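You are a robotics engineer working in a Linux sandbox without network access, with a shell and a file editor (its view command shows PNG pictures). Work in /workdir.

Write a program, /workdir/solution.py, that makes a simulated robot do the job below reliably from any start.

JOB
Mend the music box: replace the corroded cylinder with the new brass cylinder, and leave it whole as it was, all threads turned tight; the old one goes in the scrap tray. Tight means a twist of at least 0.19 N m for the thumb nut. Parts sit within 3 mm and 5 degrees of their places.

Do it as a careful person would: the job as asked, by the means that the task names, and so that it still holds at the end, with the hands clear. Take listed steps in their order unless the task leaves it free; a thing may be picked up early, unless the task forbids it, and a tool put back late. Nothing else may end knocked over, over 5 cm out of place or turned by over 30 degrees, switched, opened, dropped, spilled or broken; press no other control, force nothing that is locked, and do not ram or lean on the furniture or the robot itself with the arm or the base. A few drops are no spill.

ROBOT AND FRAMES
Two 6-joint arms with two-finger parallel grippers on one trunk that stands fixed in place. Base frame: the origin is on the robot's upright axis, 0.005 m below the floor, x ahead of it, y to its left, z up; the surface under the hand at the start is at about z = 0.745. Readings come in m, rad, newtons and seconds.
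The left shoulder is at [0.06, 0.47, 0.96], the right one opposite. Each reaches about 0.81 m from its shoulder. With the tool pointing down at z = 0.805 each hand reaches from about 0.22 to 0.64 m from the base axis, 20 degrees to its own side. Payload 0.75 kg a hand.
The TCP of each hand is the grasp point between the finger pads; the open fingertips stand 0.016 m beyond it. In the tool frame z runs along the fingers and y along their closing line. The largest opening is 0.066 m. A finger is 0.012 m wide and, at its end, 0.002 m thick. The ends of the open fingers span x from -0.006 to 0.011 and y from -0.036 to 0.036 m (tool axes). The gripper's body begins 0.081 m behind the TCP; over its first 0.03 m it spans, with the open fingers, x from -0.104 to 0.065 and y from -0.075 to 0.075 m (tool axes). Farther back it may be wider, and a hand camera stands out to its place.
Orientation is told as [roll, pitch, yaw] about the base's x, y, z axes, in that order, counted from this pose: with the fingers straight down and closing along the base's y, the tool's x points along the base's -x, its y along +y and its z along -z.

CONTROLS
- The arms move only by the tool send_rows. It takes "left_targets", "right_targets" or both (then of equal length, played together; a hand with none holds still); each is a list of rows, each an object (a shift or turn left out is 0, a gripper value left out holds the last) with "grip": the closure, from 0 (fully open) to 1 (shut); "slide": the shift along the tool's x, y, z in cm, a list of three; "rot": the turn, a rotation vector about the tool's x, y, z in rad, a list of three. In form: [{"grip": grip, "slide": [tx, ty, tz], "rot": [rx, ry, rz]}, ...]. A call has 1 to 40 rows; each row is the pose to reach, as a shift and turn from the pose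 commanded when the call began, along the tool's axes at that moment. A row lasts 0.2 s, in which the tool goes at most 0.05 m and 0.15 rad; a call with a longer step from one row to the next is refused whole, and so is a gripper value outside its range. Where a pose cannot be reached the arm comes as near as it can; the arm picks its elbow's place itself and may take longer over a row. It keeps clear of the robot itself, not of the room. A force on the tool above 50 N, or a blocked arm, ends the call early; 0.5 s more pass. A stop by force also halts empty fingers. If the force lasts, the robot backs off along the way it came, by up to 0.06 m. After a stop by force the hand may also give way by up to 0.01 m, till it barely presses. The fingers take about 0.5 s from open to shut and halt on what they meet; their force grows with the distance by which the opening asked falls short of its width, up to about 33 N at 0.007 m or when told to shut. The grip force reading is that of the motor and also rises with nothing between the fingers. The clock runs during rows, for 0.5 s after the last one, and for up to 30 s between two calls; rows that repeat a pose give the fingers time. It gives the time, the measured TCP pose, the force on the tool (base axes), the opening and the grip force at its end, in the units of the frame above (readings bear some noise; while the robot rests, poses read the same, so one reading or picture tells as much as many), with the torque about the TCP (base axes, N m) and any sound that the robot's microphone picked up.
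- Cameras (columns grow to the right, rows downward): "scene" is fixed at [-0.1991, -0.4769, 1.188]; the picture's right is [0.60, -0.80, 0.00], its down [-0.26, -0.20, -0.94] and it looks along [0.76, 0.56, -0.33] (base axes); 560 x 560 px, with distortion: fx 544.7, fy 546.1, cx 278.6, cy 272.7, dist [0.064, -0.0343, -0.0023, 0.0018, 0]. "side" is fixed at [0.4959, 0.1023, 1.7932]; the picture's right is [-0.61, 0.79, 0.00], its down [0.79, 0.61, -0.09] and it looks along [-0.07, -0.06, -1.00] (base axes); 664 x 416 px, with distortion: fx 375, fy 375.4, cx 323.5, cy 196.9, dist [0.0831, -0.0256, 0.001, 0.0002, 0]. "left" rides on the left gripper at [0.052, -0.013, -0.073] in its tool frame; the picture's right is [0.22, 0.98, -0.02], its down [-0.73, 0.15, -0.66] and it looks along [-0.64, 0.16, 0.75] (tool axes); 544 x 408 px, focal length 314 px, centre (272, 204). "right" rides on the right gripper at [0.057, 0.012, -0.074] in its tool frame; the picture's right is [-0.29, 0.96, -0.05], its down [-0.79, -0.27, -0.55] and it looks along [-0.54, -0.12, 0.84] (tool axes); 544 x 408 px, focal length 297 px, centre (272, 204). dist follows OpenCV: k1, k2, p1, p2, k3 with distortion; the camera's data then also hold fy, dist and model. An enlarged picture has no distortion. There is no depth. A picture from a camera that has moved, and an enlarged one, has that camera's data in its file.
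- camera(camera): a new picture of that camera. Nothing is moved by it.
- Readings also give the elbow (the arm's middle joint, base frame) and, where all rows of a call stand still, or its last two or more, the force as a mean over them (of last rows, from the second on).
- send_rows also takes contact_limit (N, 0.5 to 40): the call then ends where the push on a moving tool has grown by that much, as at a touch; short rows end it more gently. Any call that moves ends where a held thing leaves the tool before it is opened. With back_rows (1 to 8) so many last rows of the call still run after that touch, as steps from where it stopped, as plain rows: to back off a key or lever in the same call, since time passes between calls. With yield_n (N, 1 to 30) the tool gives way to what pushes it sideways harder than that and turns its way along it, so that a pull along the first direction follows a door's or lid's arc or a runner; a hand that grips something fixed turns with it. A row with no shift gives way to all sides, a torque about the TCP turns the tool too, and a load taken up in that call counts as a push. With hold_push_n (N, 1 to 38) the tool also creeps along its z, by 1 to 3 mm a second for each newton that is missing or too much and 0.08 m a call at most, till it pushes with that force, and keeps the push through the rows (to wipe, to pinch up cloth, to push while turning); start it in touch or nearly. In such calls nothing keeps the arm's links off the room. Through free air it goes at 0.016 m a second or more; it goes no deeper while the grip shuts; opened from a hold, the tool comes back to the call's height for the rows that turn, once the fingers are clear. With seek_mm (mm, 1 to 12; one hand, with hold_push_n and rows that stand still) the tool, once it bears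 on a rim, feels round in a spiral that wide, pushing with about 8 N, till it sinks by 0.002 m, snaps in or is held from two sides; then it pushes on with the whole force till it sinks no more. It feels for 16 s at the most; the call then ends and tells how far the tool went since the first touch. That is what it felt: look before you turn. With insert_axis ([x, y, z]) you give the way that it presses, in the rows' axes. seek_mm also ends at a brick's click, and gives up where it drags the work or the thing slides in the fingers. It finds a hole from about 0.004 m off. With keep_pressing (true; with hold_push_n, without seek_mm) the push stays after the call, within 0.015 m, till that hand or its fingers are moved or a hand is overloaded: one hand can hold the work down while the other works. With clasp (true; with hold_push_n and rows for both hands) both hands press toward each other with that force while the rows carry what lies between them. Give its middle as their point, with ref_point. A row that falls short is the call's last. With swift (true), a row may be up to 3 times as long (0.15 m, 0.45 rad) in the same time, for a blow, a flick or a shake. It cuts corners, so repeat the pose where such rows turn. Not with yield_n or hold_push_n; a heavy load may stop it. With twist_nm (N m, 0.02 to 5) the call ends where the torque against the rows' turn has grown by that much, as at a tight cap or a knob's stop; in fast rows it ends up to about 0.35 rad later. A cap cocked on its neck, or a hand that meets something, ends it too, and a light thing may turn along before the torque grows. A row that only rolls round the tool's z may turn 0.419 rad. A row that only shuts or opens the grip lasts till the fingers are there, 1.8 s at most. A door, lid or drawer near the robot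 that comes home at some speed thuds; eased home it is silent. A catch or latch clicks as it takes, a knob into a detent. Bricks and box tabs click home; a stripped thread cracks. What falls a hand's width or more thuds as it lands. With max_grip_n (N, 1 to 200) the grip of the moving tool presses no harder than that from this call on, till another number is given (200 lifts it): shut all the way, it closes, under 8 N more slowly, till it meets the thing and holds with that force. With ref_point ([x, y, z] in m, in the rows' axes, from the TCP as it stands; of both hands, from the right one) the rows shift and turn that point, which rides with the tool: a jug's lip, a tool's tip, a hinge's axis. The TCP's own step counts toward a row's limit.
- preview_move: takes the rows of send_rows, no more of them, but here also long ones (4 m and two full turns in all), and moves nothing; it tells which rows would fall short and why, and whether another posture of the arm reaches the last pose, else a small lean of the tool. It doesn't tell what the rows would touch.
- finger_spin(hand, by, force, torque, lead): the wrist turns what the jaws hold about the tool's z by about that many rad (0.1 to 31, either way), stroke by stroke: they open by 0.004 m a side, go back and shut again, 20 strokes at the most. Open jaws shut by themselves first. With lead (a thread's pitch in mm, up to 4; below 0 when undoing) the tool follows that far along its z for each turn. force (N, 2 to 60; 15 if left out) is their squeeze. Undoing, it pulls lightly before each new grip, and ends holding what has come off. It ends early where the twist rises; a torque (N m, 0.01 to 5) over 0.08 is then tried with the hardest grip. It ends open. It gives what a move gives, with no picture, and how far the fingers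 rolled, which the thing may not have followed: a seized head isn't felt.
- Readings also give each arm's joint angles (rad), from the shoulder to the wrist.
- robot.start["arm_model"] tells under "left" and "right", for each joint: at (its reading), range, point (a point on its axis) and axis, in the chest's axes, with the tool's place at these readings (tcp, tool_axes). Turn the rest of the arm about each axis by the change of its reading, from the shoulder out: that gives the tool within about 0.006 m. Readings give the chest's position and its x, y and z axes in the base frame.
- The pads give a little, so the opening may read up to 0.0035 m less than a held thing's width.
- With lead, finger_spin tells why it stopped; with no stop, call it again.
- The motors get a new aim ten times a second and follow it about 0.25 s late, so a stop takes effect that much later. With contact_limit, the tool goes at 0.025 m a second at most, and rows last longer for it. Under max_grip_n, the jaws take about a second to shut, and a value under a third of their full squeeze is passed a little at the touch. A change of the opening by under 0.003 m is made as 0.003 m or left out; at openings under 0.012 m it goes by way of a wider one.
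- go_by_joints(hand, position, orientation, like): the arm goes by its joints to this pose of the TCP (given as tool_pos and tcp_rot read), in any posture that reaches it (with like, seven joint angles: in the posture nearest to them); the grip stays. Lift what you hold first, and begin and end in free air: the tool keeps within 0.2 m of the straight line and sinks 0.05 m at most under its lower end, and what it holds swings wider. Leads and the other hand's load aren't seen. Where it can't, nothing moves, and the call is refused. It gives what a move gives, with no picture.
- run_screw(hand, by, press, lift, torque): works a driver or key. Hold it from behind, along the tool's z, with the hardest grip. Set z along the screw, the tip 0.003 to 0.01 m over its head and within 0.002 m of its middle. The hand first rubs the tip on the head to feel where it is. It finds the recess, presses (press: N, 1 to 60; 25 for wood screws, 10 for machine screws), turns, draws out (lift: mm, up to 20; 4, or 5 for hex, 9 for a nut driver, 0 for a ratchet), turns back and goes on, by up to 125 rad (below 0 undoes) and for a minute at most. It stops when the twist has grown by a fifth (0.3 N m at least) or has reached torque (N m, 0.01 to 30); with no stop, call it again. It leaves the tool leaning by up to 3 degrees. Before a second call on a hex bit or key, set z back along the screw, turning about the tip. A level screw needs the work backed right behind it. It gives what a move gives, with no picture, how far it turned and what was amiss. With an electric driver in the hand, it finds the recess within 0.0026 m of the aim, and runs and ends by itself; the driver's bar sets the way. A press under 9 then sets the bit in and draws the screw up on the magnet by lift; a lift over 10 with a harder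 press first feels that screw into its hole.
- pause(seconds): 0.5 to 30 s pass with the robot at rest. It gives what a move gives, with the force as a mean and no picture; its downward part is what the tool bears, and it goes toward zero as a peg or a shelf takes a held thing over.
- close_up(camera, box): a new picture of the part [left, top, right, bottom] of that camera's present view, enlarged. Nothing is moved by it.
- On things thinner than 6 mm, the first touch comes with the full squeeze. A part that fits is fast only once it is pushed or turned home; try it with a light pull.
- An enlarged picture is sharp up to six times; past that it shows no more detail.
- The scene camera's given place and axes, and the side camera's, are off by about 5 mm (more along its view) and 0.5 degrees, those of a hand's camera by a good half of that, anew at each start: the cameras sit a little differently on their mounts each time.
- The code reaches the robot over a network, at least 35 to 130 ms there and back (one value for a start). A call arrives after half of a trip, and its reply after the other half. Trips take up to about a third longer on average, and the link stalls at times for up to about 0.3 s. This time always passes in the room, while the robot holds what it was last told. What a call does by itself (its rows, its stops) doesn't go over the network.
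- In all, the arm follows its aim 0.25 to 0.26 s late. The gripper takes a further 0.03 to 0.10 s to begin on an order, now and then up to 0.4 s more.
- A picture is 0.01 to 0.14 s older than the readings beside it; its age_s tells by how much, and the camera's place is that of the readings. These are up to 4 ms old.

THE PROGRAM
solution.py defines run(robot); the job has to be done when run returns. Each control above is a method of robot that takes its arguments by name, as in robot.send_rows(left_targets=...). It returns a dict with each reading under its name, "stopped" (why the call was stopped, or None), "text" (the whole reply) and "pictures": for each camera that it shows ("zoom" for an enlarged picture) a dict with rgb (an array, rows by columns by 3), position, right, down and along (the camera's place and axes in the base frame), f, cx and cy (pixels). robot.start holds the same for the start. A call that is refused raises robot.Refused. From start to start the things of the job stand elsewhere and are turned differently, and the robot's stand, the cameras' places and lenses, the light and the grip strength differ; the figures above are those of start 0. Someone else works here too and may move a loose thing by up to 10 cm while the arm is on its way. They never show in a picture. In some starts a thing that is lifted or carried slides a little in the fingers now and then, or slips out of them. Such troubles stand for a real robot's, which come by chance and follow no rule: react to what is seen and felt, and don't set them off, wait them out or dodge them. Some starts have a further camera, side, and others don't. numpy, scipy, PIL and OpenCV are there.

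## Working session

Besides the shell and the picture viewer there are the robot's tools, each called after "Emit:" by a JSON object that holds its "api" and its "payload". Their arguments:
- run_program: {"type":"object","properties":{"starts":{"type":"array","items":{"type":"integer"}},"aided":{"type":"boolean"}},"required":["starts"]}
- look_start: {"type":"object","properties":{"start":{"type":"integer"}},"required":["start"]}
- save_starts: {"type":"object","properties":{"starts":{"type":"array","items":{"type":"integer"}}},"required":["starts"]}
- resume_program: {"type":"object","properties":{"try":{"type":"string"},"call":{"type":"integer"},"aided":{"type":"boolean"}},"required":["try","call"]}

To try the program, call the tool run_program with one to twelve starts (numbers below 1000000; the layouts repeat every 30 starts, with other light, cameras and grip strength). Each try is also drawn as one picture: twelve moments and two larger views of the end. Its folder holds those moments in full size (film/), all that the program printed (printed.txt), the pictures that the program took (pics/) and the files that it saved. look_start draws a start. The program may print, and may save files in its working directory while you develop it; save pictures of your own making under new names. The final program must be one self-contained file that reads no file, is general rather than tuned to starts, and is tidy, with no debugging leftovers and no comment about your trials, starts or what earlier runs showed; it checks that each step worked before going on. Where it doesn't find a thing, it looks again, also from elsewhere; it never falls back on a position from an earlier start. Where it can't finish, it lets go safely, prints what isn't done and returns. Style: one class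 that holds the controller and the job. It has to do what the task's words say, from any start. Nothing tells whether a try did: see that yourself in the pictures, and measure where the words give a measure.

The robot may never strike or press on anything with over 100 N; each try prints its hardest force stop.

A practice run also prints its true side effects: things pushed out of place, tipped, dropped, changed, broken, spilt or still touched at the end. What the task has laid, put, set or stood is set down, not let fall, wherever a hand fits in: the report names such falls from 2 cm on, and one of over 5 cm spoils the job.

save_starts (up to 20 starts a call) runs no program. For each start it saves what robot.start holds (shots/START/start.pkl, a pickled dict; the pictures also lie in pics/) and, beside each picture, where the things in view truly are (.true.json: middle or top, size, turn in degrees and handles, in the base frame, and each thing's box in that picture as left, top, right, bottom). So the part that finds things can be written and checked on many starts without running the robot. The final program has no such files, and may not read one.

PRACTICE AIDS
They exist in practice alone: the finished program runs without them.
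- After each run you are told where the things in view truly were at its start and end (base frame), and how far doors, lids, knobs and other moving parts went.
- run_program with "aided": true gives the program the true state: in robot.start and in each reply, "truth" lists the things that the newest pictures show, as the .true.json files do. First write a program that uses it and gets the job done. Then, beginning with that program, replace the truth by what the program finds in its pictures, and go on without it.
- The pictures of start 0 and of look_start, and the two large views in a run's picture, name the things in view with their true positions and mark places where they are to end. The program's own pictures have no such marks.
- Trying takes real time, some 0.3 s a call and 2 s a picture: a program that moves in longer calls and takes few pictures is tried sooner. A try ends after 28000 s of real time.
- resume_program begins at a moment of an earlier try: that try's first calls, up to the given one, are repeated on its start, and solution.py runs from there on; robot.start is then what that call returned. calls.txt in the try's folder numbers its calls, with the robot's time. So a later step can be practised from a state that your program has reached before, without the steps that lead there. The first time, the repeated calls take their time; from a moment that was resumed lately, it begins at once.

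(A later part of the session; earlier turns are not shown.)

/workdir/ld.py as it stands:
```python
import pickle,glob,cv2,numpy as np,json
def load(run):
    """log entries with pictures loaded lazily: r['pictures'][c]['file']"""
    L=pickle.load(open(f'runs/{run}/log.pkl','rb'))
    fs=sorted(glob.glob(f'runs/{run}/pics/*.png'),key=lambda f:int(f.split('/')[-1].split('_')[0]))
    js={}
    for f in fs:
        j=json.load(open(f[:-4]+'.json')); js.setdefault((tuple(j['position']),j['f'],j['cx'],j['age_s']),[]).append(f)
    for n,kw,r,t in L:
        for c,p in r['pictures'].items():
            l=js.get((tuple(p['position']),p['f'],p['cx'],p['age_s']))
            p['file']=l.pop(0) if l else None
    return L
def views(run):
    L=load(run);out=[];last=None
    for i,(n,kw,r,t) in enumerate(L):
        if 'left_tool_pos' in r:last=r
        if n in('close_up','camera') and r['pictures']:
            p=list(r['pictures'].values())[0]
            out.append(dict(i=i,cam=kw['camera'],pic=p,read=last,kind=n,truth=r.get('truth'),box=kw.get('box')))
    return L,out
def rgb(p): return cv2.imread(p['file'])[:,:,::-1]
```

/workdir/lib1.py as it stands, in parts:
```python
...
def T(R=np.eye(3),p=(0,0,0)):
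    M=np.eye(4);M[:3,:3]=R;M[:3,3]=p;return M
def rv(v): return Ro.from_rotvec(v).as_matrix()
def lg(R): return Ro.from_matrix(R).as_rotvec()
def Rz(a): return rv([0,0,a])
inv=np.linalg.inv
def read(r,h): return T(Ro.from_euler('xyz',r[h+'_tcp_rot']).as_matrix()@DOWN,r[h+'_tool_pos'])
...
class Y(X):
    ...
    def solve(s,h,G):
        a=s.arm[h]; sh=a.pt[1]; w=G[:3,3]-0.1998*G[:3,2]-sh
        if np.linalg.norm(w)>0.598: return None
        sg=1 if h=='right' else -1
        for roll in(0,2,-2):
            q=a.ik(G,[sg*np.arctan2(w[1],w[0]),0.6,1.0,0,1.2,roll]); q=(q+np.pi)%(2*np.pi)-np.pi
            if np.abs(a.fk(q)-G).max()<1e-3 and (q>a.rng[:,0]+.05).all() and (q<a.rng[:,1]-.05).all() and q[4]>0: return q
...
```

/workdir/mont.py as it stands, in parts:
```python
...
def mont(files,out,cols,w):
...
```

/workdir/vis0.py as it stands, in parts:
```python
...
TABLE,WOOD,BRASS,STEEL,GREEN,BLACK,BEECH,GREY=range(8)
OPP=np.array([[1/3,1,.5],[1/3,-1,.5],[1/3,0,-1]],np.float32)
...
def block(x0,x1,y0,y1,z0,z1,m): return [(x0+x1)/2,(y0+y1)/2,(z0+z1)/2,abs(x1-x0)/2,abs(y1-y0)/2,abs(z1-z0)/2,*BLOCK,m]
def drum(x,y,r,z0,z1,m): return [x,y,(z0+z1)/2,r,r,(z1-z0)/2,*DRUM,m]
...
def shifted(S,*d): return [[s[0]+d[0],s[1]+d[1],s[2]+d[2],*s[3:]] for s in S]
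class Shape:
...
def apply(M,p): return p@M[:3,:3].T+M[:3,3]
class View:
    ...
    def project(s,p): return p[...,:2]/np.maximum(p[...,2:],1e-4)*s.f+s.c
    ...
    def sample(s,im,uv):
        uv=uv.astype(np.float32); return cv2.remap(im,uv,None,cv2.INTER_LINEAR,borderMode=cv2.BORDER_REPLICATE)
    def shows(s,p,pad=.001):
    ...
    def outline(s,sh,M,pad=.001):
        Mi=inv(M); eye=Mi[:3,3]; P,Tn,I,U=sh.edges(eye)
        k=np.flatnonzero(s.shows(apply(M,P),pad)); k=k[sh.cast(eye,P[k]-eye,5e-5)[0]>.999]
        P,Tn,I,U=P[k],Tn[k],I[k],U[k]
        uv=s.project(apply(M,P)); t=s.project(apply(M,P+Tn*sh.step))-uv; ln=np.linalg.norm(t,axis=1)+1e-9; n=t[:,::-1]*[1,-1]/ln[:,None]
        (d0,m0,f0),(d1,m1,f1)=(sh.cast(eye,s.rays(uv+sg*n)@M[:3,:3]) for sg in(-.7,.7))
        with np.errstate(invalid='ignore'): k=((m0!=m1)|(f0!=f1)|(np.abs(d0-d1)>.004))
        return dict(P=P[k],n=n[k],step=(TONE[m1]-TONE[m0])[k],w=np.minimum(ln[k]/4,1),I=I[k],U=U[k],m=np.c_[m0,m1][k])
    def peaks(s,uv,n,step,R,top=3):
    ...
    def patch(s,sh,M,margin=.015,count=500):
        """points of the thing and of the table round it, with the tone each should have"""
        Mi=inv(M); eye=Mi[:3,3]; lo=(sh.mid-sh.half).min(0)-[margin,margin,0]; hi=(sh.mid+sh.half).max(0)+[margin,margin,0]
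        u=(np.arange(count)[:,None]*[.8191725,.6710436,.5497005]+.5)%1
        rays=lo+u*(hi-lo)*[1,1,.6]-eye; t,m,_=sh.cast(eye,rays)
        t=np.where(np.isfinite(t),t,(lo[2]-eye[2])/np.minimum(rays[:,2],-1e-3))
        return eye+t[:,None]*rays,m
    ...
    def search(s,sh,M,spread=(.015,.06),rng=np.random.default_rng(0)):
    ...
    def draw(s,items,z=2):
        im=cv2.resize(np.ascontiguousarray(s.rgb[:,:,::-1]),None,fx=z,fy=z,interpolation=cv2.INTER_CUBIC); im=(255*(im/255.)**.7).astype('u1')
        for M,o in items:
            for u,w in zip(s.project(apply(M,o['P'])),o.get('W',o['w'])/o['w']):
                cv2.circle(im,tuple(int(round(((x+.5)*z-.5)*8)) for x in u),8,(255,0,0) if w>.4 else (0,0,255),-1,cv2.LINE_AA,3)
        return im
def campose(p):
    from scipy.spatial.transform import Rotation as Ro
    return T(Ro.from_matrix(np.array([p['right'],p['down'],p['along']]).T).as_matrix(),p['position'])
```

View /workdir/v/a.png

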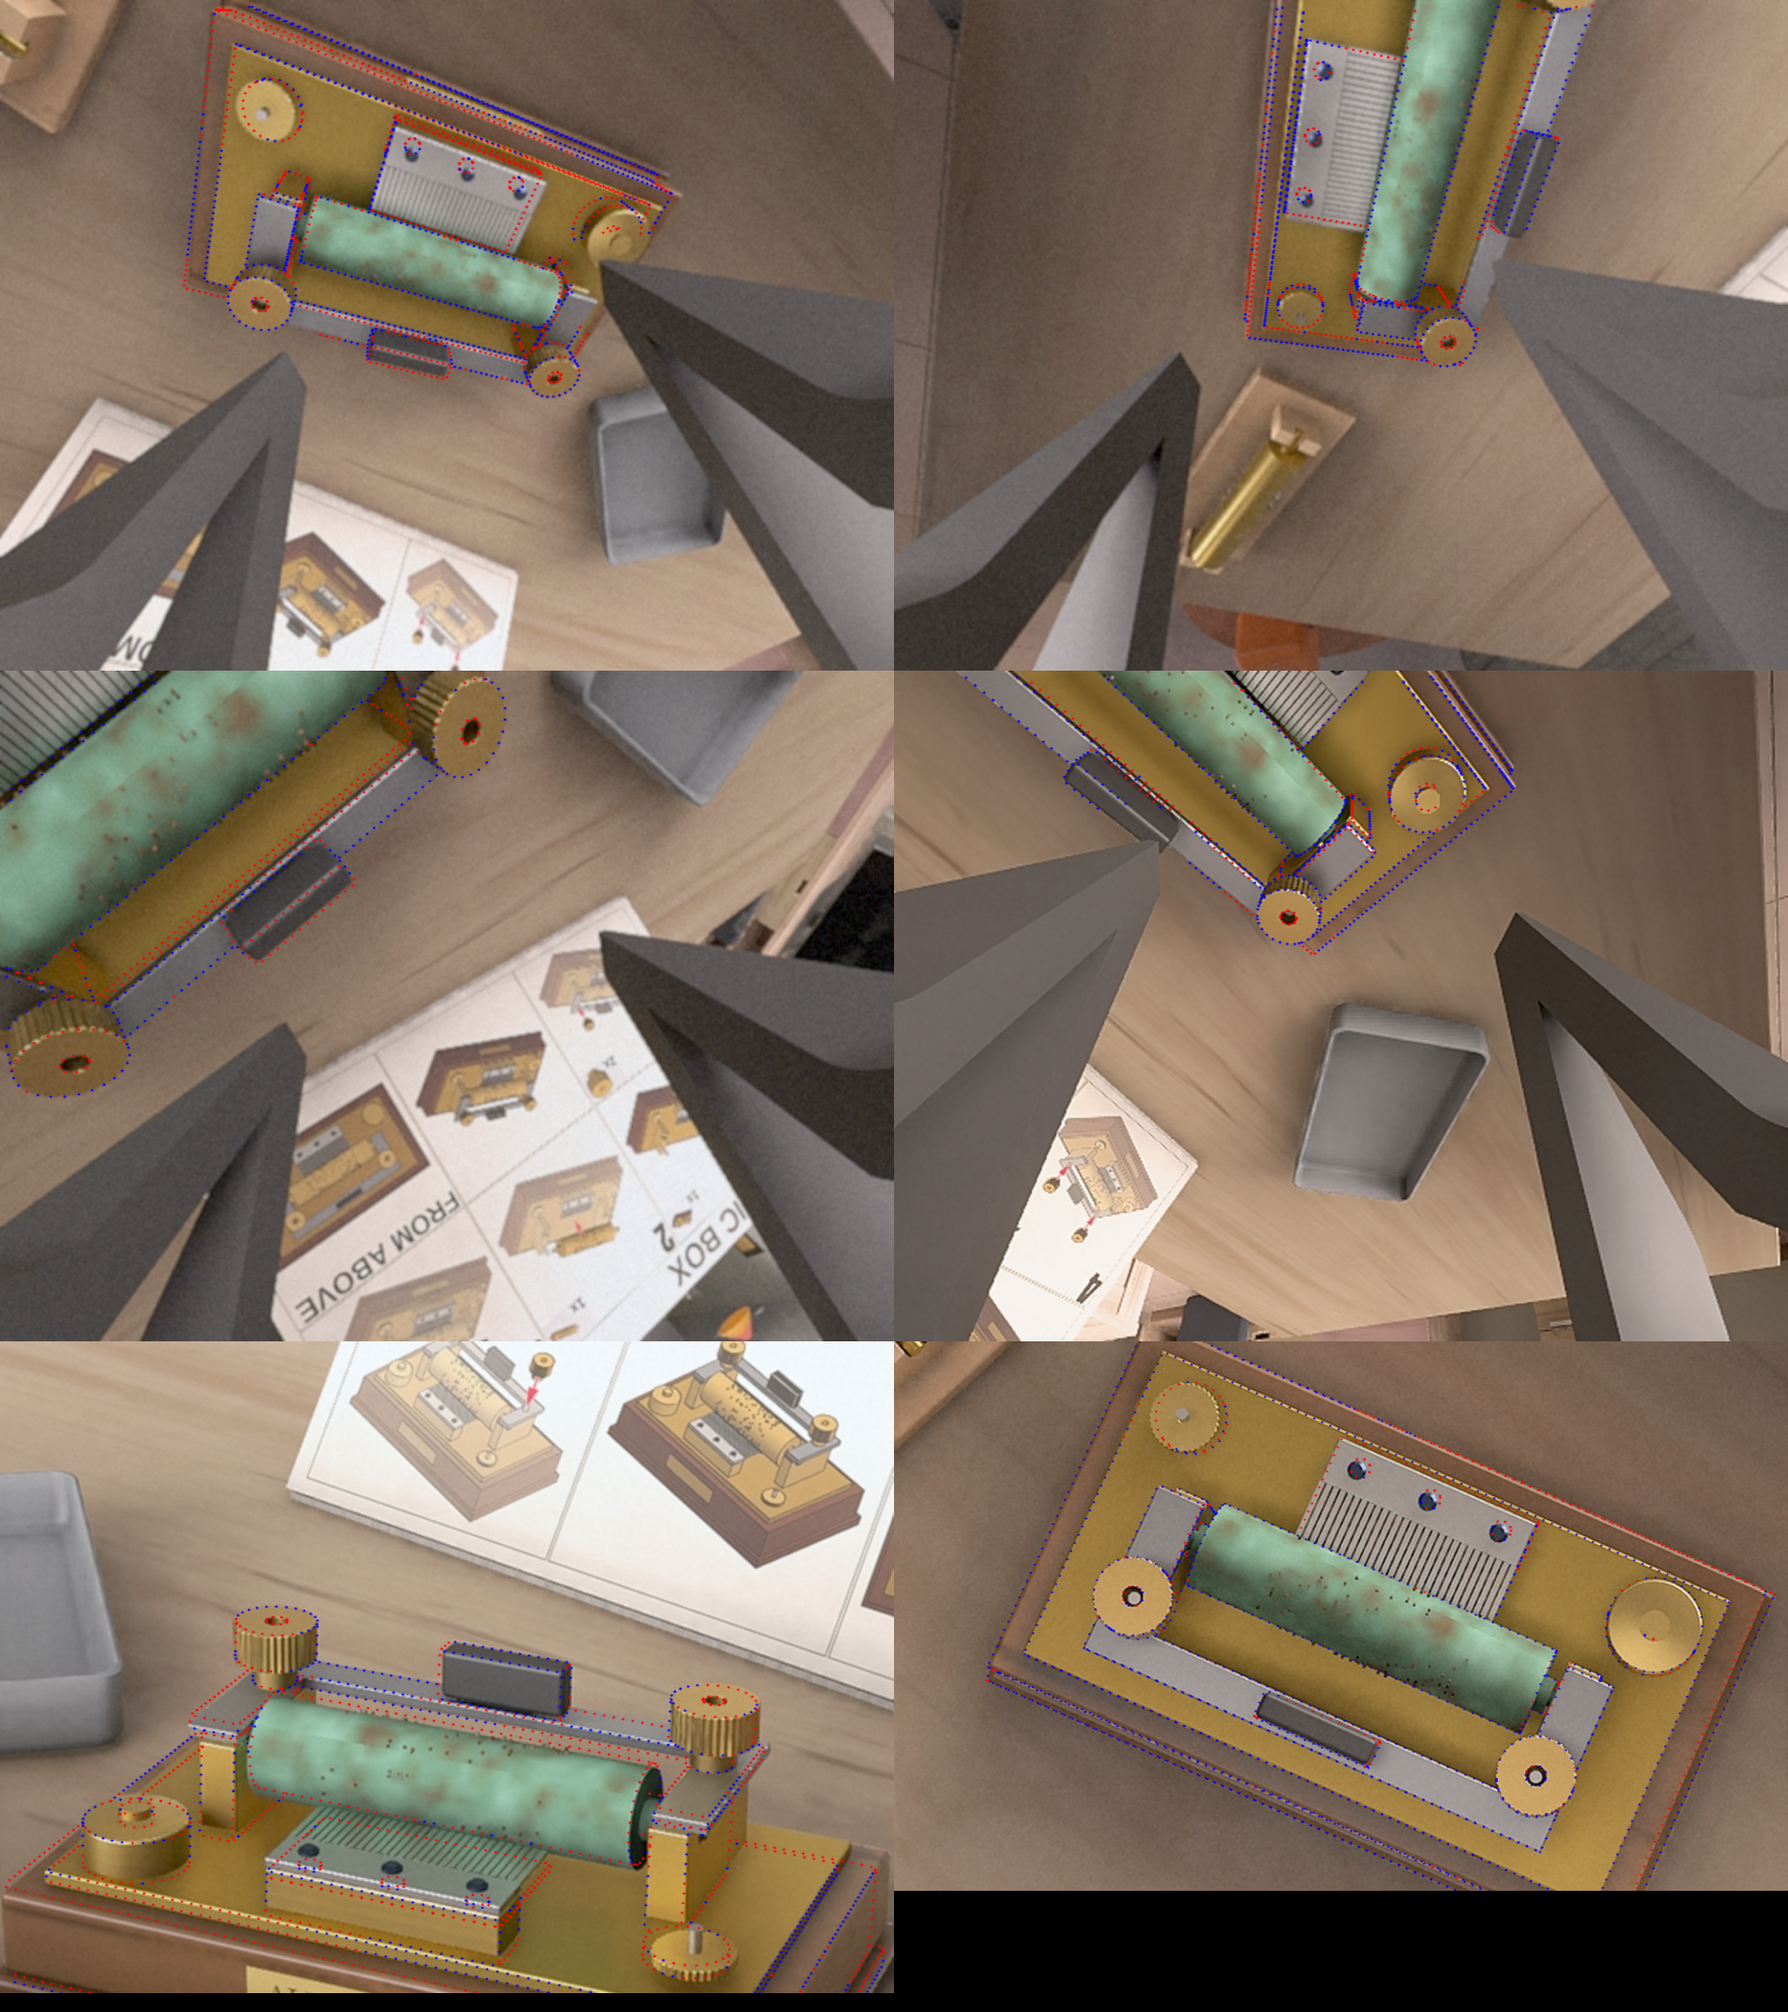

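```bash
cd /workdir; cat > ba.py <<'E'
from ld import *;from vis0 import *;from mont import mont;import time,pickle
def mkview(v):
    C=campose(v['pic']);h=v['cam']
    return View(rgb(v['pic']),v['pic'],*((v.get('mount',inv(read(v['read'],h))@C),v['read'][h+'_gripper_width']) if h in('left','right') else ()))
def bundle(items,build,par,sd,sched,pad=.005):
    """items: dict(v,M,k,extra)"""
    names=list(par);x0=np.array([par[n] for n in names],float);x=x0.copy();S=np.array([sd.get(n,3.) for n in names])
    for radii in sched:
        H=np.diag(1/S**2)*30;g=H@(x0-x);qs=[]
        for it in items:
            f=lambda x:np.array(build(dict(zip(names,x)),it.get('extra')),float)
            A=f(x);D=np.stack([(f(x+e)-A)[:,:6] for e in np.eye(len(x))],-1)*it['k']/1000
            w=mkview(it['v']);M,q,o=w.fit(Shape(A,it['k']),it['M'],radii,pad=pad)
            it['M']=M;it['q']=q;it['o']=o;qs.append(q)
            if q<.25 or len(o['P'])<100:continue
            dP=D[o['I'],:3]+D[o['I'],3:]*o['U'][:,:,None]
            Jx=np.einsum('ni,nik->nk',o['g']@M[:3,:3],dP);J=o['J'];W=o['W'][:,None]
            K=np.linalg.solve(J.T@(J*W),J.T@(W*np.c_[Jx,o['e']]));Z=np.c_[Jx,o['e']]-J@K
            H+=Z[:,:-1].T@(W*Z[:,:-1]);g+=Z[:,:-1].T@(W[:,0]*Z[:,-1])
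        x+=np.linalg.solve(H,g)
        print(radii,'q',np.percentile(qs,[5,25,50,90]).round(2))
    print(', '.join(f'{n}={v:.2f}' for n,v in zip(names,x)))
    return dict(zip(names,x))
def truthpose(L,name):
    for e in L:
        for t in e[2].get('truth',[]):
            if t['name']==name: return T(Rz(np.radians(t['yaw'])),[*t['centre'][:2],t['foot_top_z'][0]]),t
E
cat > f2.py <<'E'
from ba import *
from types import SimpleNamespace as NS
par=dict(fx=120,fy=70,fz=6,px=116,py=66,pz=36,bx=106,by=57,bz=39,cx=36,cy0=-54,cy1=-38,cz=52,cz1=54,sx=-86,sy=-38,sr=16,sz=52,kr=5,kz=56,gx=86,gy=-39,gr=12,gz0=45,gz1=49,wx=26,wy=-46,wr=3.3,
 p0=66,p1=76,py0=-13,py1=35,top=70.8,bl=60,br=15,cl=65,cr=6,a0=66,a1=82,ay=-11,ry0=35,ry1=48,th=4,hx=20,hy0=37,hy1=46,hz=20,nr0=7,nz=8,nr=12.7,nh=20,hr=3.3,ny=27,gp=2,gpz=56)
def build(p,lift):
    p=NS(**p)
    B=[block(-p.fx,p.fx,-p.fy,p.fy,0,p.fz,WOOD),block(-p.px,p.px,-p.py,p.py,p.fz,p.pz,WOOD),block(-p.bx,p.bx,-p.by,p.by,p.pz,p.bz,BRASS),
    block(-p.cx,p.cx,p.cy0,p.cy1,p.bz,p.cz,BRASS),block(-p.cx,p.cx,p.cy0,-12,p.cz,p.cz1,STEEL),drum(p.sx,p.sy,p.sr,p.bz,p.sz,BRASS),drum(p.sx,p.sy,p.kr,p.sz,p.kz,BRASS),
    drum(p.gx,p.gy,p.gr,p.gz0,p.gz1,BRASS),drum(p.gx,p.gy,p.gp,p.gz1,p.gpz,STEEL)]+[drum(x,p.wy,p.wr,p.cz1,p.cz1+.3,BLACK) for x in(-p.wx,0,p.wx)]+[block(s*p.p0,s*p.p1,p.py0,p.py1,p.bz,p.top,BRASS) for s in(-1,1)]
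    C=[rod(p.bl,p.br,GREEN),rod(p.cl,p.cr,GREEN)]
    R=[block(s*p.a0,s*p.a1,p.ay,p.ry0,0,p.th,STEEL) for s in(-1,1)]+[block(-p.a1,p.a1,p.ry0,p.ry1,0,p.th,STEEL),block(-p.hx,p.hx,p.hy0,p.hy1,p.th,p.hz,BLACK)]
    N=[drum(0,0,p.nr0,0,p.nz,BRASS),drum(0,0,p.nr,p.nz,p.nh,BRASS),drum(0,0,p.hr,p.nh-1,p.nh+.06,WOOD)]
    return B+shifted(C,0,0,67)+shifted(R,0,0,p.top)+shifted(N,-71,p.ny,p.top+p.th+lift[0])+shifted(N,71,p.ny,p.top+p.th+lift[1])
if __name__=='__main__':
  items=[]
  for run in('004_start0','004_start3','004_start8'):
    L,V=views(run);B,b=truthpose(L,'music box');k=(b['size'][0]+b['size'][1])/.38
    lift=[0,0]
    for t in L[0][2]['truth']:
        if t['name']=='thumb nut': lift[int(apply(inv(B),np.array(t['centre']))[0]>0)]=(t['yaw']-b['yaw'])%360/360*1.5
    sh=Shape(build(par,lift),k)
    for i,v in enumerate(V):
        if i<88 and 2<i%44<11 or i<88 and i%44>37 or i in(89,90,92,93):continue
        w=mkview(v);M,sc=w.search(sh,inv(campose(v['pic']))@B)
        if sc>.6: items.append(dict(v=v,M=M,k=k,extra=lift,run=run,idx=i))
  print(len(items))
  sd=dict(top=.2,nh=.2,ny=.3)
  p=bundle(items,build,par,sd,[(12,7),(7,),(7,),(5,)])
  p=bundle(items,build,p,sd,[(12,7,5),(4,),(4,),(3,),(3,)])
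  pickle.dump((items,p),open('f2.pkl','wb'))
E
time python3 f2.py; python3 -c "
from ba import *
items,p=pickle.load(open('f2.pkl','rb'))
sel=[i for i in items if i['idx']==88]+[i for i in items if i['run'][-1]=='3' and i['idx'] in(24,)]
mont([mkview(i['v']).draw([(i['M'],i['o'])])[(200 if i['idx']==88 else 0):][:760] for i in sel],'v/a.png',2,900)
"
```

```text
176
(12, 7) q [0.58 0.64 0.67 0.7 ]
(7,) q [0.64 0.67 0.69 0.72]
(7,) q [0.66 0.69 0.71 0.74]
(5,) q [0.61 0.65 0.68 0.71]
fx=119.09, fy=67.81, fz=8.30, px=115.09, py=64.75, pz=37.37, bx=105.47, by=56.41, bz=42.98, cx=36.29, cy0=-52.29, cy1=-36.45, cz=56.65, cz1=57.66, sx=-86.02, sy=-36.99, sr=15.80, sz=54.63, kr=4.72, kz=58.69, gx=87.73, gy=-37.94, gr=11.87, gz0=46.63, gz1=49.96, wx=26.08, wy=-43.71, wr=2.55, p0=65.23, p1=76.79, py0=-12.53, py1=35.28, top=71.84, bl=60.22, br=15.02, cl=64.48, cr=5.85, a0=65.24, a1=82.13, ay=-10.77, ry0=35.06, ry1=48.20, th=1.90, hx=19.29, hy0=37.33, hy1=45.81, hz=17.35, nr0=6.29, nz=8.75, nr=12.74, nh=20.01, hr=2.67, ny=27.36, gp=1.89, gpz=57.23
(12, 7, 5) q [0.62 0.66 0.68 0.71]
(4,) q [0.58 0.63 0.65 0.69]
(4,) q [0.59 0.63 0.66 0.69]
(3,) q [0.53 0.58 0.61 0.66]
(3,) q [0.53 0.58 0.61 0.66]
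fx=119.06, fy=67.78, fz=8.76, px=115.08, py=64.38, pz=37.59, bx=105.32, by=56.31, bz=43.43, cx=36.22, cy0=-52.27, cy1=-36.17, cz=57.25, cz1=59.14, sx=-85.96, sy=-37.02, sr=15.87, sz=54.81, kr=4.81, kz=59.48, gx=87.88, gy=-37.96, gr=11.79, gz0=49.06, gz1=50.01, wx=26.01, wy=-43.78, wr=2.75, p0=65.12, p1=76.80, py0=-12.61, py1=35.68, top=72.65, bl=60.17, br=15.00, cl=63.94, cr=5.90, a0=65.21, a1=82.13, ay=-10.84, ry0=34.78, ry1=48.16, th=1.06, hx=19.25, hy0=37.19, hy1=45.96, hz=16.31, nr0=6.28, nz=8.87, nr=12.78, nh=20.00, hr=2.89, ny=27.38, gp=1.97, gpz=57.23
real	1m45.971s
user	3m26.673s
sys	0m2.967s
```

View /workdir/v/a.png

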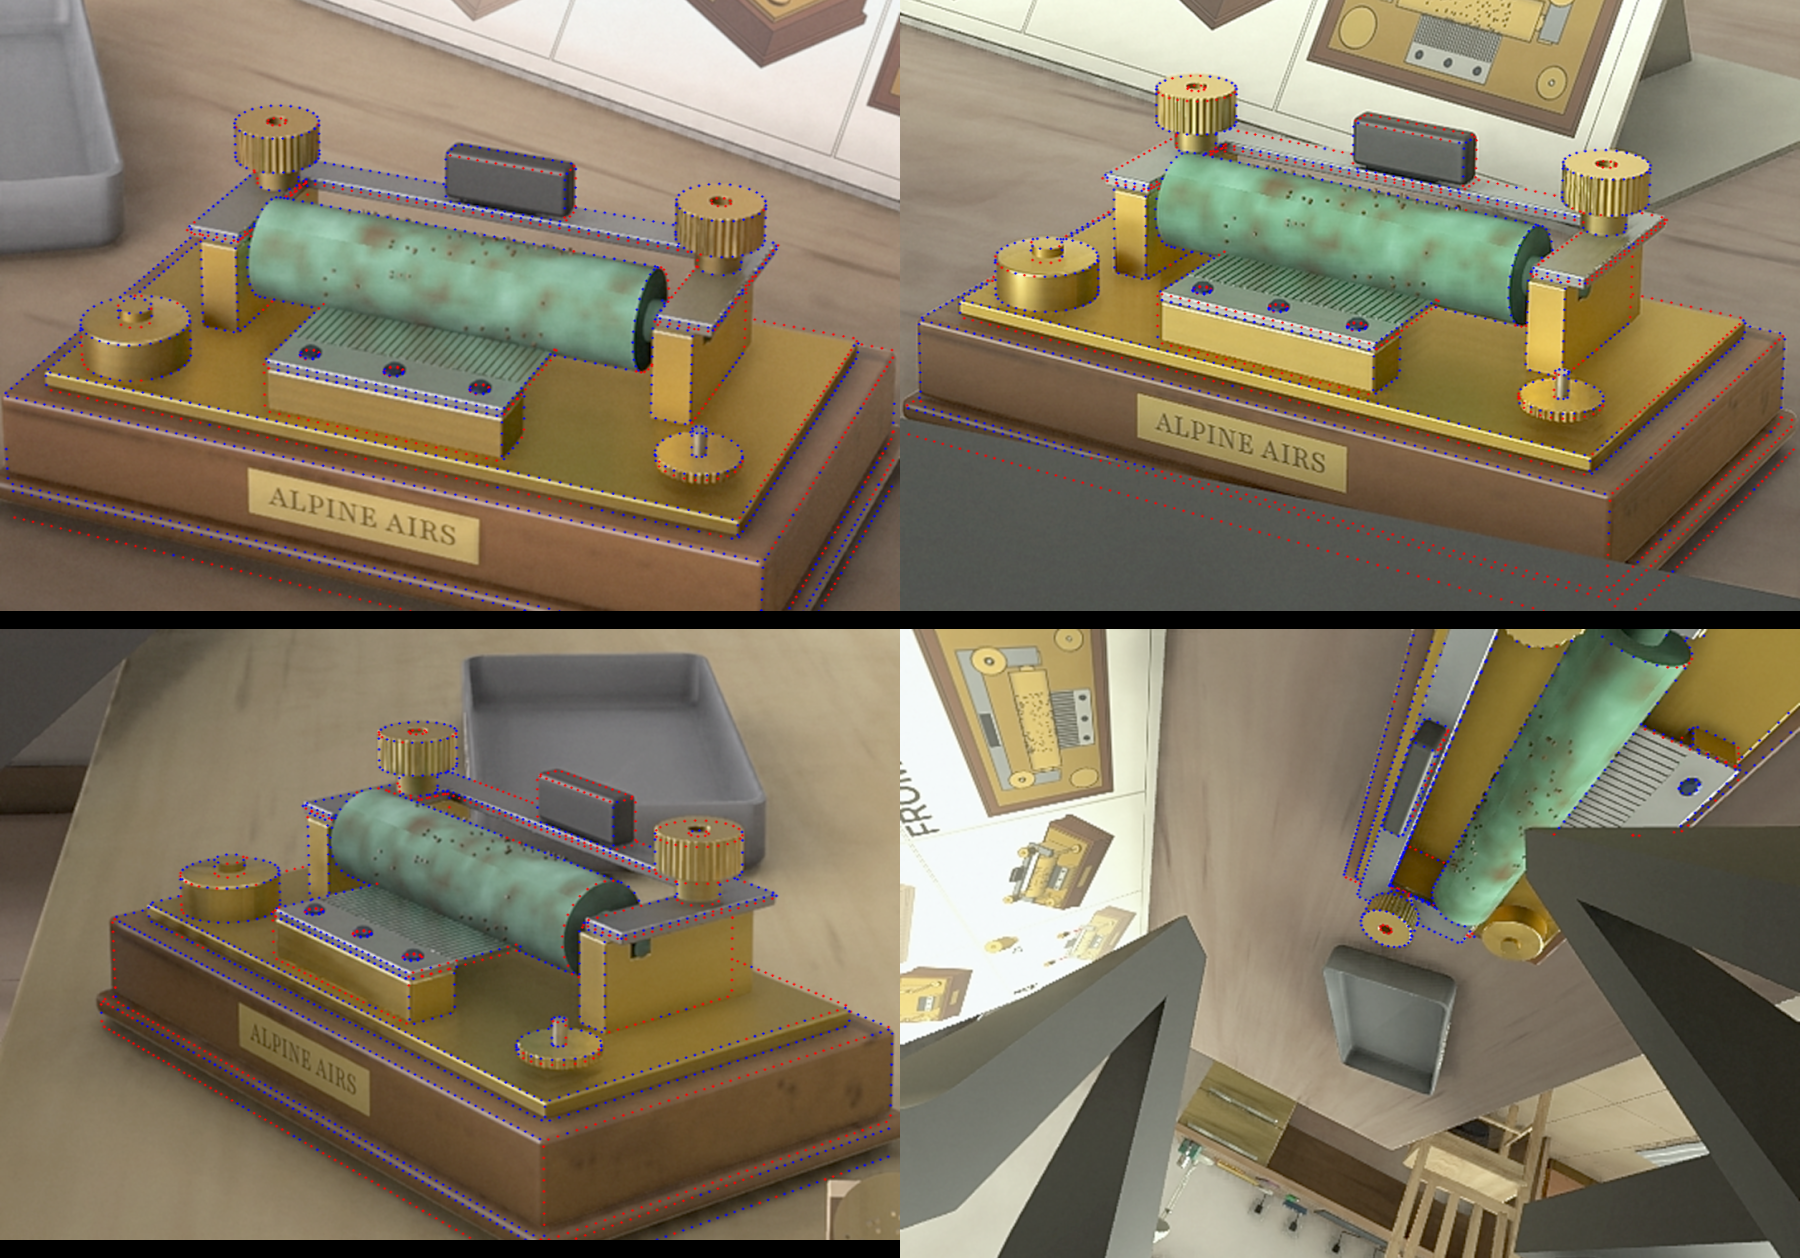

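```bash
cd /workdir; export OMP_NUM_THREADS=1 OPENBLAS_NUM_THREADS=1; python3 - <<'E'
s=open('vis0.py').read()
s=s.replace("with np.errstate(invalid='ignore'): k=((m0!=m1)|(f0!=f1)|(np.abs(d0-d1)>.004))","with np.errstate(invalid='ignore'): w=np.maximum.reduce([1.*(m0!=m1),.25*(f0!=f1),.7*(np.abs(d0-d1)>.004)])\n        k=w>0")
s=s.replace("w=np.minimum(ln[k]/4,1)","w=w[k]*np.minimum(ln[k]/4,1)")
open('vis0.py','w').write(s)
E
cat > f3.py <<'E'
from f2 import *
items,p=pickle.load(open('f2.pkl','rb'))
p.update(fx=119.5,fy=69.5,fz=4.5,px=115.5,py=65.5,pz=40,bz=43,cz=57.2,cz1=59.5,gz0=46,gz1=50,py1=42,top=70.8,th=4,hz=19.6,nz=8,hr=3.1)
sd={k:.01 for k in'top th nh fz pz gz0 cz'.split()}
p=bundle(items,build,p,sd,[(7,4),(4,),(4,),(3,),(3,)])
pickle.dump((items,p),open('f3.pkl','wb'))
# mean tones of each material
import collections
D=collections.defaultdict(list)
for it in items[::3]:
    w=mkview(it['v']);sh=Shape(build(p,it['extra']),it['k']);P,m=w.patch(sh,it['M'],count=3000);c=apply(it['M'],P);ok=w.shows(c,.006)
    v=w.sample(w.fine,w.project(c)[None])[0]
    if (ok&(m==BRASS)).sum()<50:continue
    for j in range(6):
        if (ok&(m==j)).sum()>10:D[j].append(np.median(v[ok&(m==j)],0))
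for j in D: print(j,np.exp(np.mean(D[j],0)@inv(OPP))-10,np.mean(D[j],0),np.std(D[j],0))
E
python3 f3.py
cat > he.py <<'E'
from ba import *;from kin import Arm
from scipy.optimize import least_squares
items,p=pickle.load(open('f3.pkl','rb'))
np.set_printoptions(precision=1,floatmode='fixed',sign=' ')
for run in('004_start0','004_start3'):
  L=load(run);B,b=truthpose(L,'music box')
  for h in('right',):
    I=[i for i in items if i['run']==run and i['v']['cam']==h and i['q']>.4][2:]
    print(run,h)
    for it in I:
        v=it['v'];P=read(v['read'],h);C=campose(v['pic']);Pt=B@inv(it['M'])@inv(C)@P
        q=np.array(v['read'][h+'_joint angles'])[[0,1,3,4,5,6]]
        Rq=Rz(q[0]*(1 if h=='right' else -1))
        print(np.degrees(q).round().astype(int),Rq.T@(Pt[:3,3]-P[:3,3])*1000,np.degrees(Rq.T@lg(Pt[:3,:3]@P[:3,:3].T)),'%.2f'%it['q'])
E
python3 he.py
```

```text
(7, 4) q [0.52 0.59 0.62 0.65]
(4,) q [0.55 0.61 0.64 0.67]
(4,) q [0.58 0.62 0.65 0.68]
(3,) q [0.52 0.57 0.6  0.64]
(3,) q [0.53 0.57 0.6  0.64]
fx=118.92, fy=68.56, fz=4.50, px=114.19, py=64.43, pz=40.00, bx=105.20, by=56.26, bz=44.26, cx=36.14, cy0=-52.29, cy1=-36.29, cz=57.20, cz1=59.86, sx=-85.95, sy=-37.13, sr=15.84, sz=55.57, kr=4.86, kz=60.13, gx=87.86, gy=-37.93, gr=11.69, gz0=46.00, gz1=50.91, wx=26.00, wy=-43.83, wr=2.75, p0=65.27, p1=76.60, py0=-12.94, py1=42.98, top=70.80, bl=60.20, br=15.06, cl=63.79, cr=5.95, a0=65.29, a1=81.93, ay=-10.81, ry0=35.49, ry1=47.96, th=4.00, hx=19.30, hy0=37.19, hy1=45.81, hz=18.80, nr0=6.49, nz=8.34, nr=12.68, nh=20.00, hr=2.91, ny=27.14, gp=1.94, gpz=58.05
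0 [92.5809 76.1177 57.8744] [4.4347 0.1749 0.3255] [0.1279 0.0567 0.0427]
1 [79.1054 56.3973 36.8514] [4.1775 0.2942 0.4958] [0.1134 0.0669 0.0877]
2 [103.1068  78.5955  27.0976] [4.2753 0.2443 0.9927] [0.147  0.059  0.1323]
3 [101.4988  98.55    91.6771] [4.6743 0.0268 0.0788] [0.1594 0.0408 0.0635]
4 [ 80.39   108.8073  81.0986] [ 4.5979 -0.2734  0.1289] [0.1335 0.0443 0.0623]
5 [48.431  46.5265 42.9456] [4.0239 0.0331 0.082 ] [0.1323 0.0377 0.0565]
004_start0 right
[ 51  44  44   0  92   0] [ 8.9  5.2 -3.4] [ 2.1 -1.8  1.0] 0.53
[  51   44   44    0   92  150] [ 5.7  5.3 -2.9] [ 2.0 -2.6  0.8] 0.55
[  51   44   44    0   92  100] [ 4.6  9.1 -6.2] [-0.0 -3.4  0.8] 0.63
[ 51  44  44   0  92  50] [ 9.1  3.9 -3.2] [ 2.5 -1.6  0.9] 0.58
[ 51  44  44   0  92   0] [ 9.7  4.4 -3.1] [ 2.4 -1.5  0.8] 0.57
[ 51  44  44   0  92 -50] [ 6.7  6.3 -4.4] [ 1.8 -2.6  1.0] 0.53
[  51   44   44    0   92 -100] [ 6.9  7.6 -2.0] [ 1.4 -2.1  0.9] 0.53
[  51   44   44    0   92 -150] [ 6.9  5.6 -3.3] [ 2.2 -2.0  0.9] 0.55
[  51   44   44    0   92 -100] [ 7.2  7.4 -2.3] [ 1.5 -2.1  0.9] 0.54
[ 51  44  45   0  92 -50] [ 8.7  5.4 -3.7] [ 2.2 -2.0  0.8] 0.55
[ 51  44  44   0  92   0] [ 9.6  4.5 -3.2] [ 2.5 -1.6  0.8] 0.57
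[ 51  44  45   0  92  50] [ 9.1  3.8 -3.1] [ 2.5 -1.6  0.9] 0.58
[ 47  37  65   0  74  42] [ 5.9  6.5 -3.2] [ 1.0 -3.4  0.8] 0.59
[ 46  29  83   0  36 -67] [ 7.0  5.5  2.8] [ 1.0 -2.5  0.3] 0.53
[ 49  36  73   0  37  47] [ 6.9  5.1  3.9] [ 0.9 -2.7  0.5] 0.54
[ 46  27  80   0  54 -39] [ 8.0  5.6  0.5] [ 1.2 -2.5  0.8] 0.54
[ 54  49  41   0  61  33] [ 7.3  6.7  1.5] [ 0.5 -2.9  0.3] 0.61
[ 51  34  69   0  51  49] [ 6.9  6.5  2.2] [ 0.6 -3.1  0.5] 0.54
[ 47  15 100   0  37 -31] [ 9.1  5.0  3.1] [ 1.1 -2.2  0.5] 0.49
[ 50  17  97   0  32 -43] [ 6.9  6.0  3.5] [ 0.7 -3.1  0.5] 0.54
[ 55  30  69   0  63  10] [ 8.5  7.2  0.6] [ 1.0 -2.8  0.7] 0.58
[ 58  29  76   0  47 -46] [ 5.9  5.8  5.5] [ 1.4 -3.0  1.1] 0.54
[ 46  28  79   0  46  40] [ 6.5  5.6  2.2] [ 0.7 -3.1  0.6] 0.54
[ 45  42  53   0  79  69] [ 7.3  5.5 -3.6] [ 1.5 -2.0  0.6] 0.62
[ 47  22  88   0  46  17] [ 6.3  5.4  0.5] [ 0.8 -3.5  0.7] 0.56
[ 49  32  68   0  53 -19] [ 6.0  5.7  1.4] [ 1.1 -3.5  0.8] 0.55
[ 53  51  39   0  85 -69] [ 6.5  7.4 -3.0] [ 2.0 -2.4  0.9] 0.55
[ 48  22  96   0  41 -37] [ 7.3  6.7  0.9] [ 0.5 -3.1  0.4] 0.49
004_start3 right
[ 53  44  45   0  91   0] [ 7.1 -2.0 -2.1] [ 1.8 -1.8 -1.4] 0.57
[  53   44   46    0   90  150] [-5.7  4.8 -1.7] [ 2.2 -0.9 -1.4] 0.62
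[  53   44   46    0   90  100] [-4.4 -0.2 -2.1] [ 1.4 -1.1 -1.7] 0.63
[ 53  44  46   0  90  50] [ 1.7 -5.6 -2.5] [ 2.1 -1.3 -1.6] 0.68
[ 53  44  47   0  90   0] [ 6.8 -1.4 -2.6] [ 1.5 -2.2 -1.5] 0.63
[ 53  44  46   0  90 -50] [ 8.9  4.5 -2.3] [ 2.2 -2.1 -1.4] 0.59
[  53   44   46    0   90 -100] [ 5.2  9.2 -2.2] [ 2.8 -1.8 -1.4] 0.62
[  53   44   46    0   90 -150] [-1.6 12.0 -1.6] [ 2.0 -1.6 -1.5] 0.62
[  53   44   47    0   90 -100] [ 5.3  9.6 -2.4] [ 2.7 -1.9 -1.4] 0.62
[ 53  44  47   0  90 -50] [ 8.8  4.4 -2.3] [ 2.3 -2.1 -1.4] 0.59
[ 53  44  47   0  90   0] [ 6.7 -0.8 -3.0] [ 1.3 -2.3 -1.5] 0.62
[ 53  44  47   0  90  50] [ 1.6 -5.4 -2.5] [ 2.1 -1.3 -1.6] 0.68
[ 52  57  29   0  88 -40] [ 9.1  2.7 -0.5] [ 2.8 -1.8 -1.4] 0.61
[ 50  33  73   0  70  41] [ 3.2 -4.9 -3.2] [ 1.9 -2.0 -1.6] 0.63
[ 49  27  89  -1  32 -67] [ 10.6   4.7   5.9] [ 2.8 -1.1 -1.5] 0.57
[ 52  34  79   0  34  47] [ 4.0 -7.0  1.4] [ 3.3 -1.3 -1.7] 0.52
[ 49  24  87   0  51 -39] [ 11.2   2.2   3.6] [ 2.2 -1.4 -1.9] 0.59
[ 43  46  46   0  91   5] [ 7.6 -3.6 -5.1] [ 2.2 -1.3 -1.6] 0.64
[ 56  46  50   0  56  34] [ 4.1 -3.4  2.2] [ 1.8 -1.8 -1.5] 0.66
[ 54  31  76   0  47  49] [ 3.4 -5.4  1.0] [ 2.3 -1.4 -1.8] 0.58
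[ 62  47  40   0  80 -52] [ 9.6  6.9  4.2] [ 2.1 -1.7 -1.4] 0.70
[ 50  12 106   0  34 -30] [ 11.4   1.0   4.7] [ 2.1 -1.7 -1.9] 0.59
[ 53  15 103   0  29 -42] [11.8 -0.3  5.6] [ 3.3 -1.6 -1.6] 0.65
[ 58  27  75   0  59  11] [ 9.1 -6.4  3.3] [ 3.4 -1.2 -1.6] 0.61
[ 61  27  80   0  44 -46] [ 9.7  1.8  6.6] [ 3.1 -2.1 -1.2] 0.62
[ 49  25  85   0  43  40] [ 4.1 -6.4  0.3] [ 2.4 -1.8 -1.5] 0.61
[ 63  52  40   0  80  18] [ 6.5 -4.0  1.5] [ 2.8 -1.5 -1.5] 0.62
[ 47  40  61   0  74  69] [-1.0 -3.6 -3.1] [ 1.6 -1.6 -1.7] 0.67
```

```bash
cd /workdir; export OMP_NUM_THREADS=1 OPENBLAS_NUM_THREADS=1; cat > fb.py <<'E'
from ba import *
from types import SimpleNamespace as NS
from scipy.optimize import least_squares
par=dict(ax=7.5,ay=0,az=15,bx=-3,by=0,bz=15,oy=1.2,cx=18,cy=22.7,kx=18,ky=5.9,dx=-14,dy=5.9,hx=.7,hy=2.2,hz=-2.4,nx=8.3,ny=6.3,mx=-8,my=6.3)
def lines(p):
    p=NS(**p);A=(p.ax,p.ay,p.az);B=(p.bx,p.by,p.bz);H=(p.hx,p.hy,p.hz)
    return np.array([[(p.ax,p.oy,p.az),(p.cx,p.cy,-36)],[A,B],[B,(p.dx,p.dy,-36)],[A,(p.kx,p.ky,-36)],[H,(p.nx,p.ny,-40)],[H,(p.mx,p.my,-40)]])/1000
ts=np.linspace(.12,.9,14)[:,None,None]
def pts(p,w):
    l=lines(p);P=(l[:,0]+ts*(l[:,1]-l[:,0])).reshape(-1,3)+[0,w/2,0];Tn=np.tile(l[:,1]-l[:,0],(len(ts),1))
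    return np.r_[P,P*[1,-1,1]],np.r_[Tn,Tn*[1,-1,1]]
def normals(w,M,P,Tn):
    uv=w.project(apply(M,P));t=w.project(apply(M,P+Tn*.01))-uv;return uv,t[:,::-1]*[1,-1]/np.linalg.norm(t,axis=1)[:,None]
if __name__=='__main__':
  cams=[]
  for run in('004_start0','004_start3','004_start8'):
    L,V=views(run)
    for h,o in(('right',0),('left',44)):
        vs=[mkview(v) for v in V[o+1:o+9]]
        Ms=[inv(campose(v['pic']))@read(v['read'],h) for v in V[o:o+44]]
        from scipy.spatial.transform import Rotation as Ro
        M=T(Ro.from_matrix([m[:3,:3] for m in Ms]).mean().as_matrix(),np.mean([m[:3,3] for m in Ms],0))
        print('mount scatter',np.std([m[:3,3] for m in Ms],0)*1000)
        g=np.stack(np.meshgrid(*[np.arange(-12,12.1,1)/1000]*3),-1).reshape(-1,3);sc=0
        for w in vs[0:6:2]:
            P,Tn=pts(par,w.width);uv,n=normals(w,M,P,Tn);u=w.project(apply(M,P)+g[:,None])
            d=np.linalg.norm(w.sample(w.soft,u+2*n)-w.sample(w.soft,u-2*n),axis=2);sc=sc+(d/(d+.15)).mean(1)
        cams.append(dict(run=run,h=h,vs=vs,M0=M,x=np.r_[g[sc.argmax()],0,0,0]));print(g[sc.argmax()],sc.max())
  names=list(par);x0=np.array([par[n] for n in names],float);x=x0.copy()
  pose=lambda c,y:T(rv(y[3:])@c['M0'][:3,:3],c['M0'][:3,3]+y[:3])
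  for R in(12,8,5,4,3):
    obs=[]
    for c in cams:
        for w in c['vs']:
            P,Tn=pts(dict(zip(names,x)),w.width);uv,n=normals(w,pose(c,c['x']),P,Tn);pos,wt=w.peaks(uv,n,np.zeros((len(P),3)),R,1)
            ok=((uv>5)&(uv<w.size-5)).all(1)&(wt[:,0]>.25);obs.append((cams.index(c) if 0 else [id(k) for k in cams].index(id(c)),w,uv+pos*n,n,ok))
    def res(z):
        p=dict(zip(names,z[:len(x)]));Y=z[len(x):].reshape(-1,6);Ms=[pose(c,y) for c,y in zip(cams,Y)]
        return np.concatenate([((w.project(apply(Ms[i],pts(p,w.width)[0]))-u)*n).sum(1)[ok] for i,w,u,n,ok in obs]+[(Y/[.03,.03,.03,.02,.02,.02]).ravel(),(z[:len(x)]-x0)/30])
    r=least_squares(res,np.r_[x,np.concatenate([c['x'] for c in cams])],loss='soft_l1',f_scale=.5,x_scale='jac',max_nfev=25)
    x=r.x[:len(x)]
    for c,y in zip(cams,r.x[len(x):].reshape(-1,6)):c['x']=y
    print(R,np.median(np.abs(r.fun)),len(r.fun))
  p=dict(zip(names,x));print(', '.join(f'{n}={v:.2f}' for n,v in p.items()))
  for c in cams:print(c['run'],c['h'],c['x'][:3]*1000,np.degrees(c['x'][3:]))
  pickle.dump((p,{(c['run'],c['h']):inv(pose(c,c['x'])) for c in cams}),open('fb.pkl','wb'))
  ims=[]
  for c,j in((cams[2],0),(cams[1],4)):
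    w=c['vs'][j];P,_=pts(p,w.width);ims.append(w.draw([(pose(c,c['x']),dict(P=P,w=np.ones(len(P))))]))
  mont(ims,'v/a.png',2,800)
E
python3 fb.py
```

```text
mount scatter [0.1662 0.1976 0.1657]
[ 0.     0.    -0.001] 1.5005362
mount scatter [0.1391 0.2453 0.1739]
[ 0.001  0.001 -0.001] 1.392213
mount scatter [0.1792 0.1901 0.1522]
[ 0.004 -0.007 -0.001] 1.5270786
mount scatter [0.1461 0.1702 0.1531]
[ 0.002 -0.001  0.006] 1.4707924
mount scatter [0.163  0.1821 0.171 ]
[-0.002 -0.002  0.008] 1.5969795
mount scatter [0.1844 0.2197 0.1664]
[ 0.003 -0.002 -0.002] 1.4947718
12 0.44294744510712825 7613
8 0.3397863229393705 7686
5 0.2880704649181778 4738
4 0.2609001167339253 6512
3 0.21104869099331208 7818
ax=9.54, ay=-0.14, az=3.34, bx=-0.42, by=-0.14, bz=3.46, oy=1.52, cx=16.89, cy=20.02, kx=16.82, ky=4.12, dx=-14.45, dy=3.83, hx=3.32, hy=1.66, hz=-14.39, nx=7.69, ny=4.77, mx=-7.39, my=4.53
004_start0 right [-0.3964 -3.8741  5.5271] [0.0518 0.1706 0.07  ]
004_start0 left [ 0.617  -3.8336  4.8209] [ 0.0026 -0.1521  0.1327]
004_start3 right [  3.5762 -10.2825   3.8298] [0.1363 0.0748 0.041 ]
004_start3 left [ 0.8619 -6.2795 14.313 ] [ 0.1325  0.2066 -0.029 ]
004_start8 right [-2.0403 -6.3349 15.8933] [-0.1321 -0.0062  0.1849]
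004_start8 left [ 2.1792 -6.2669  4.5527] [-0.3006 -0.055  -0.1087]
```

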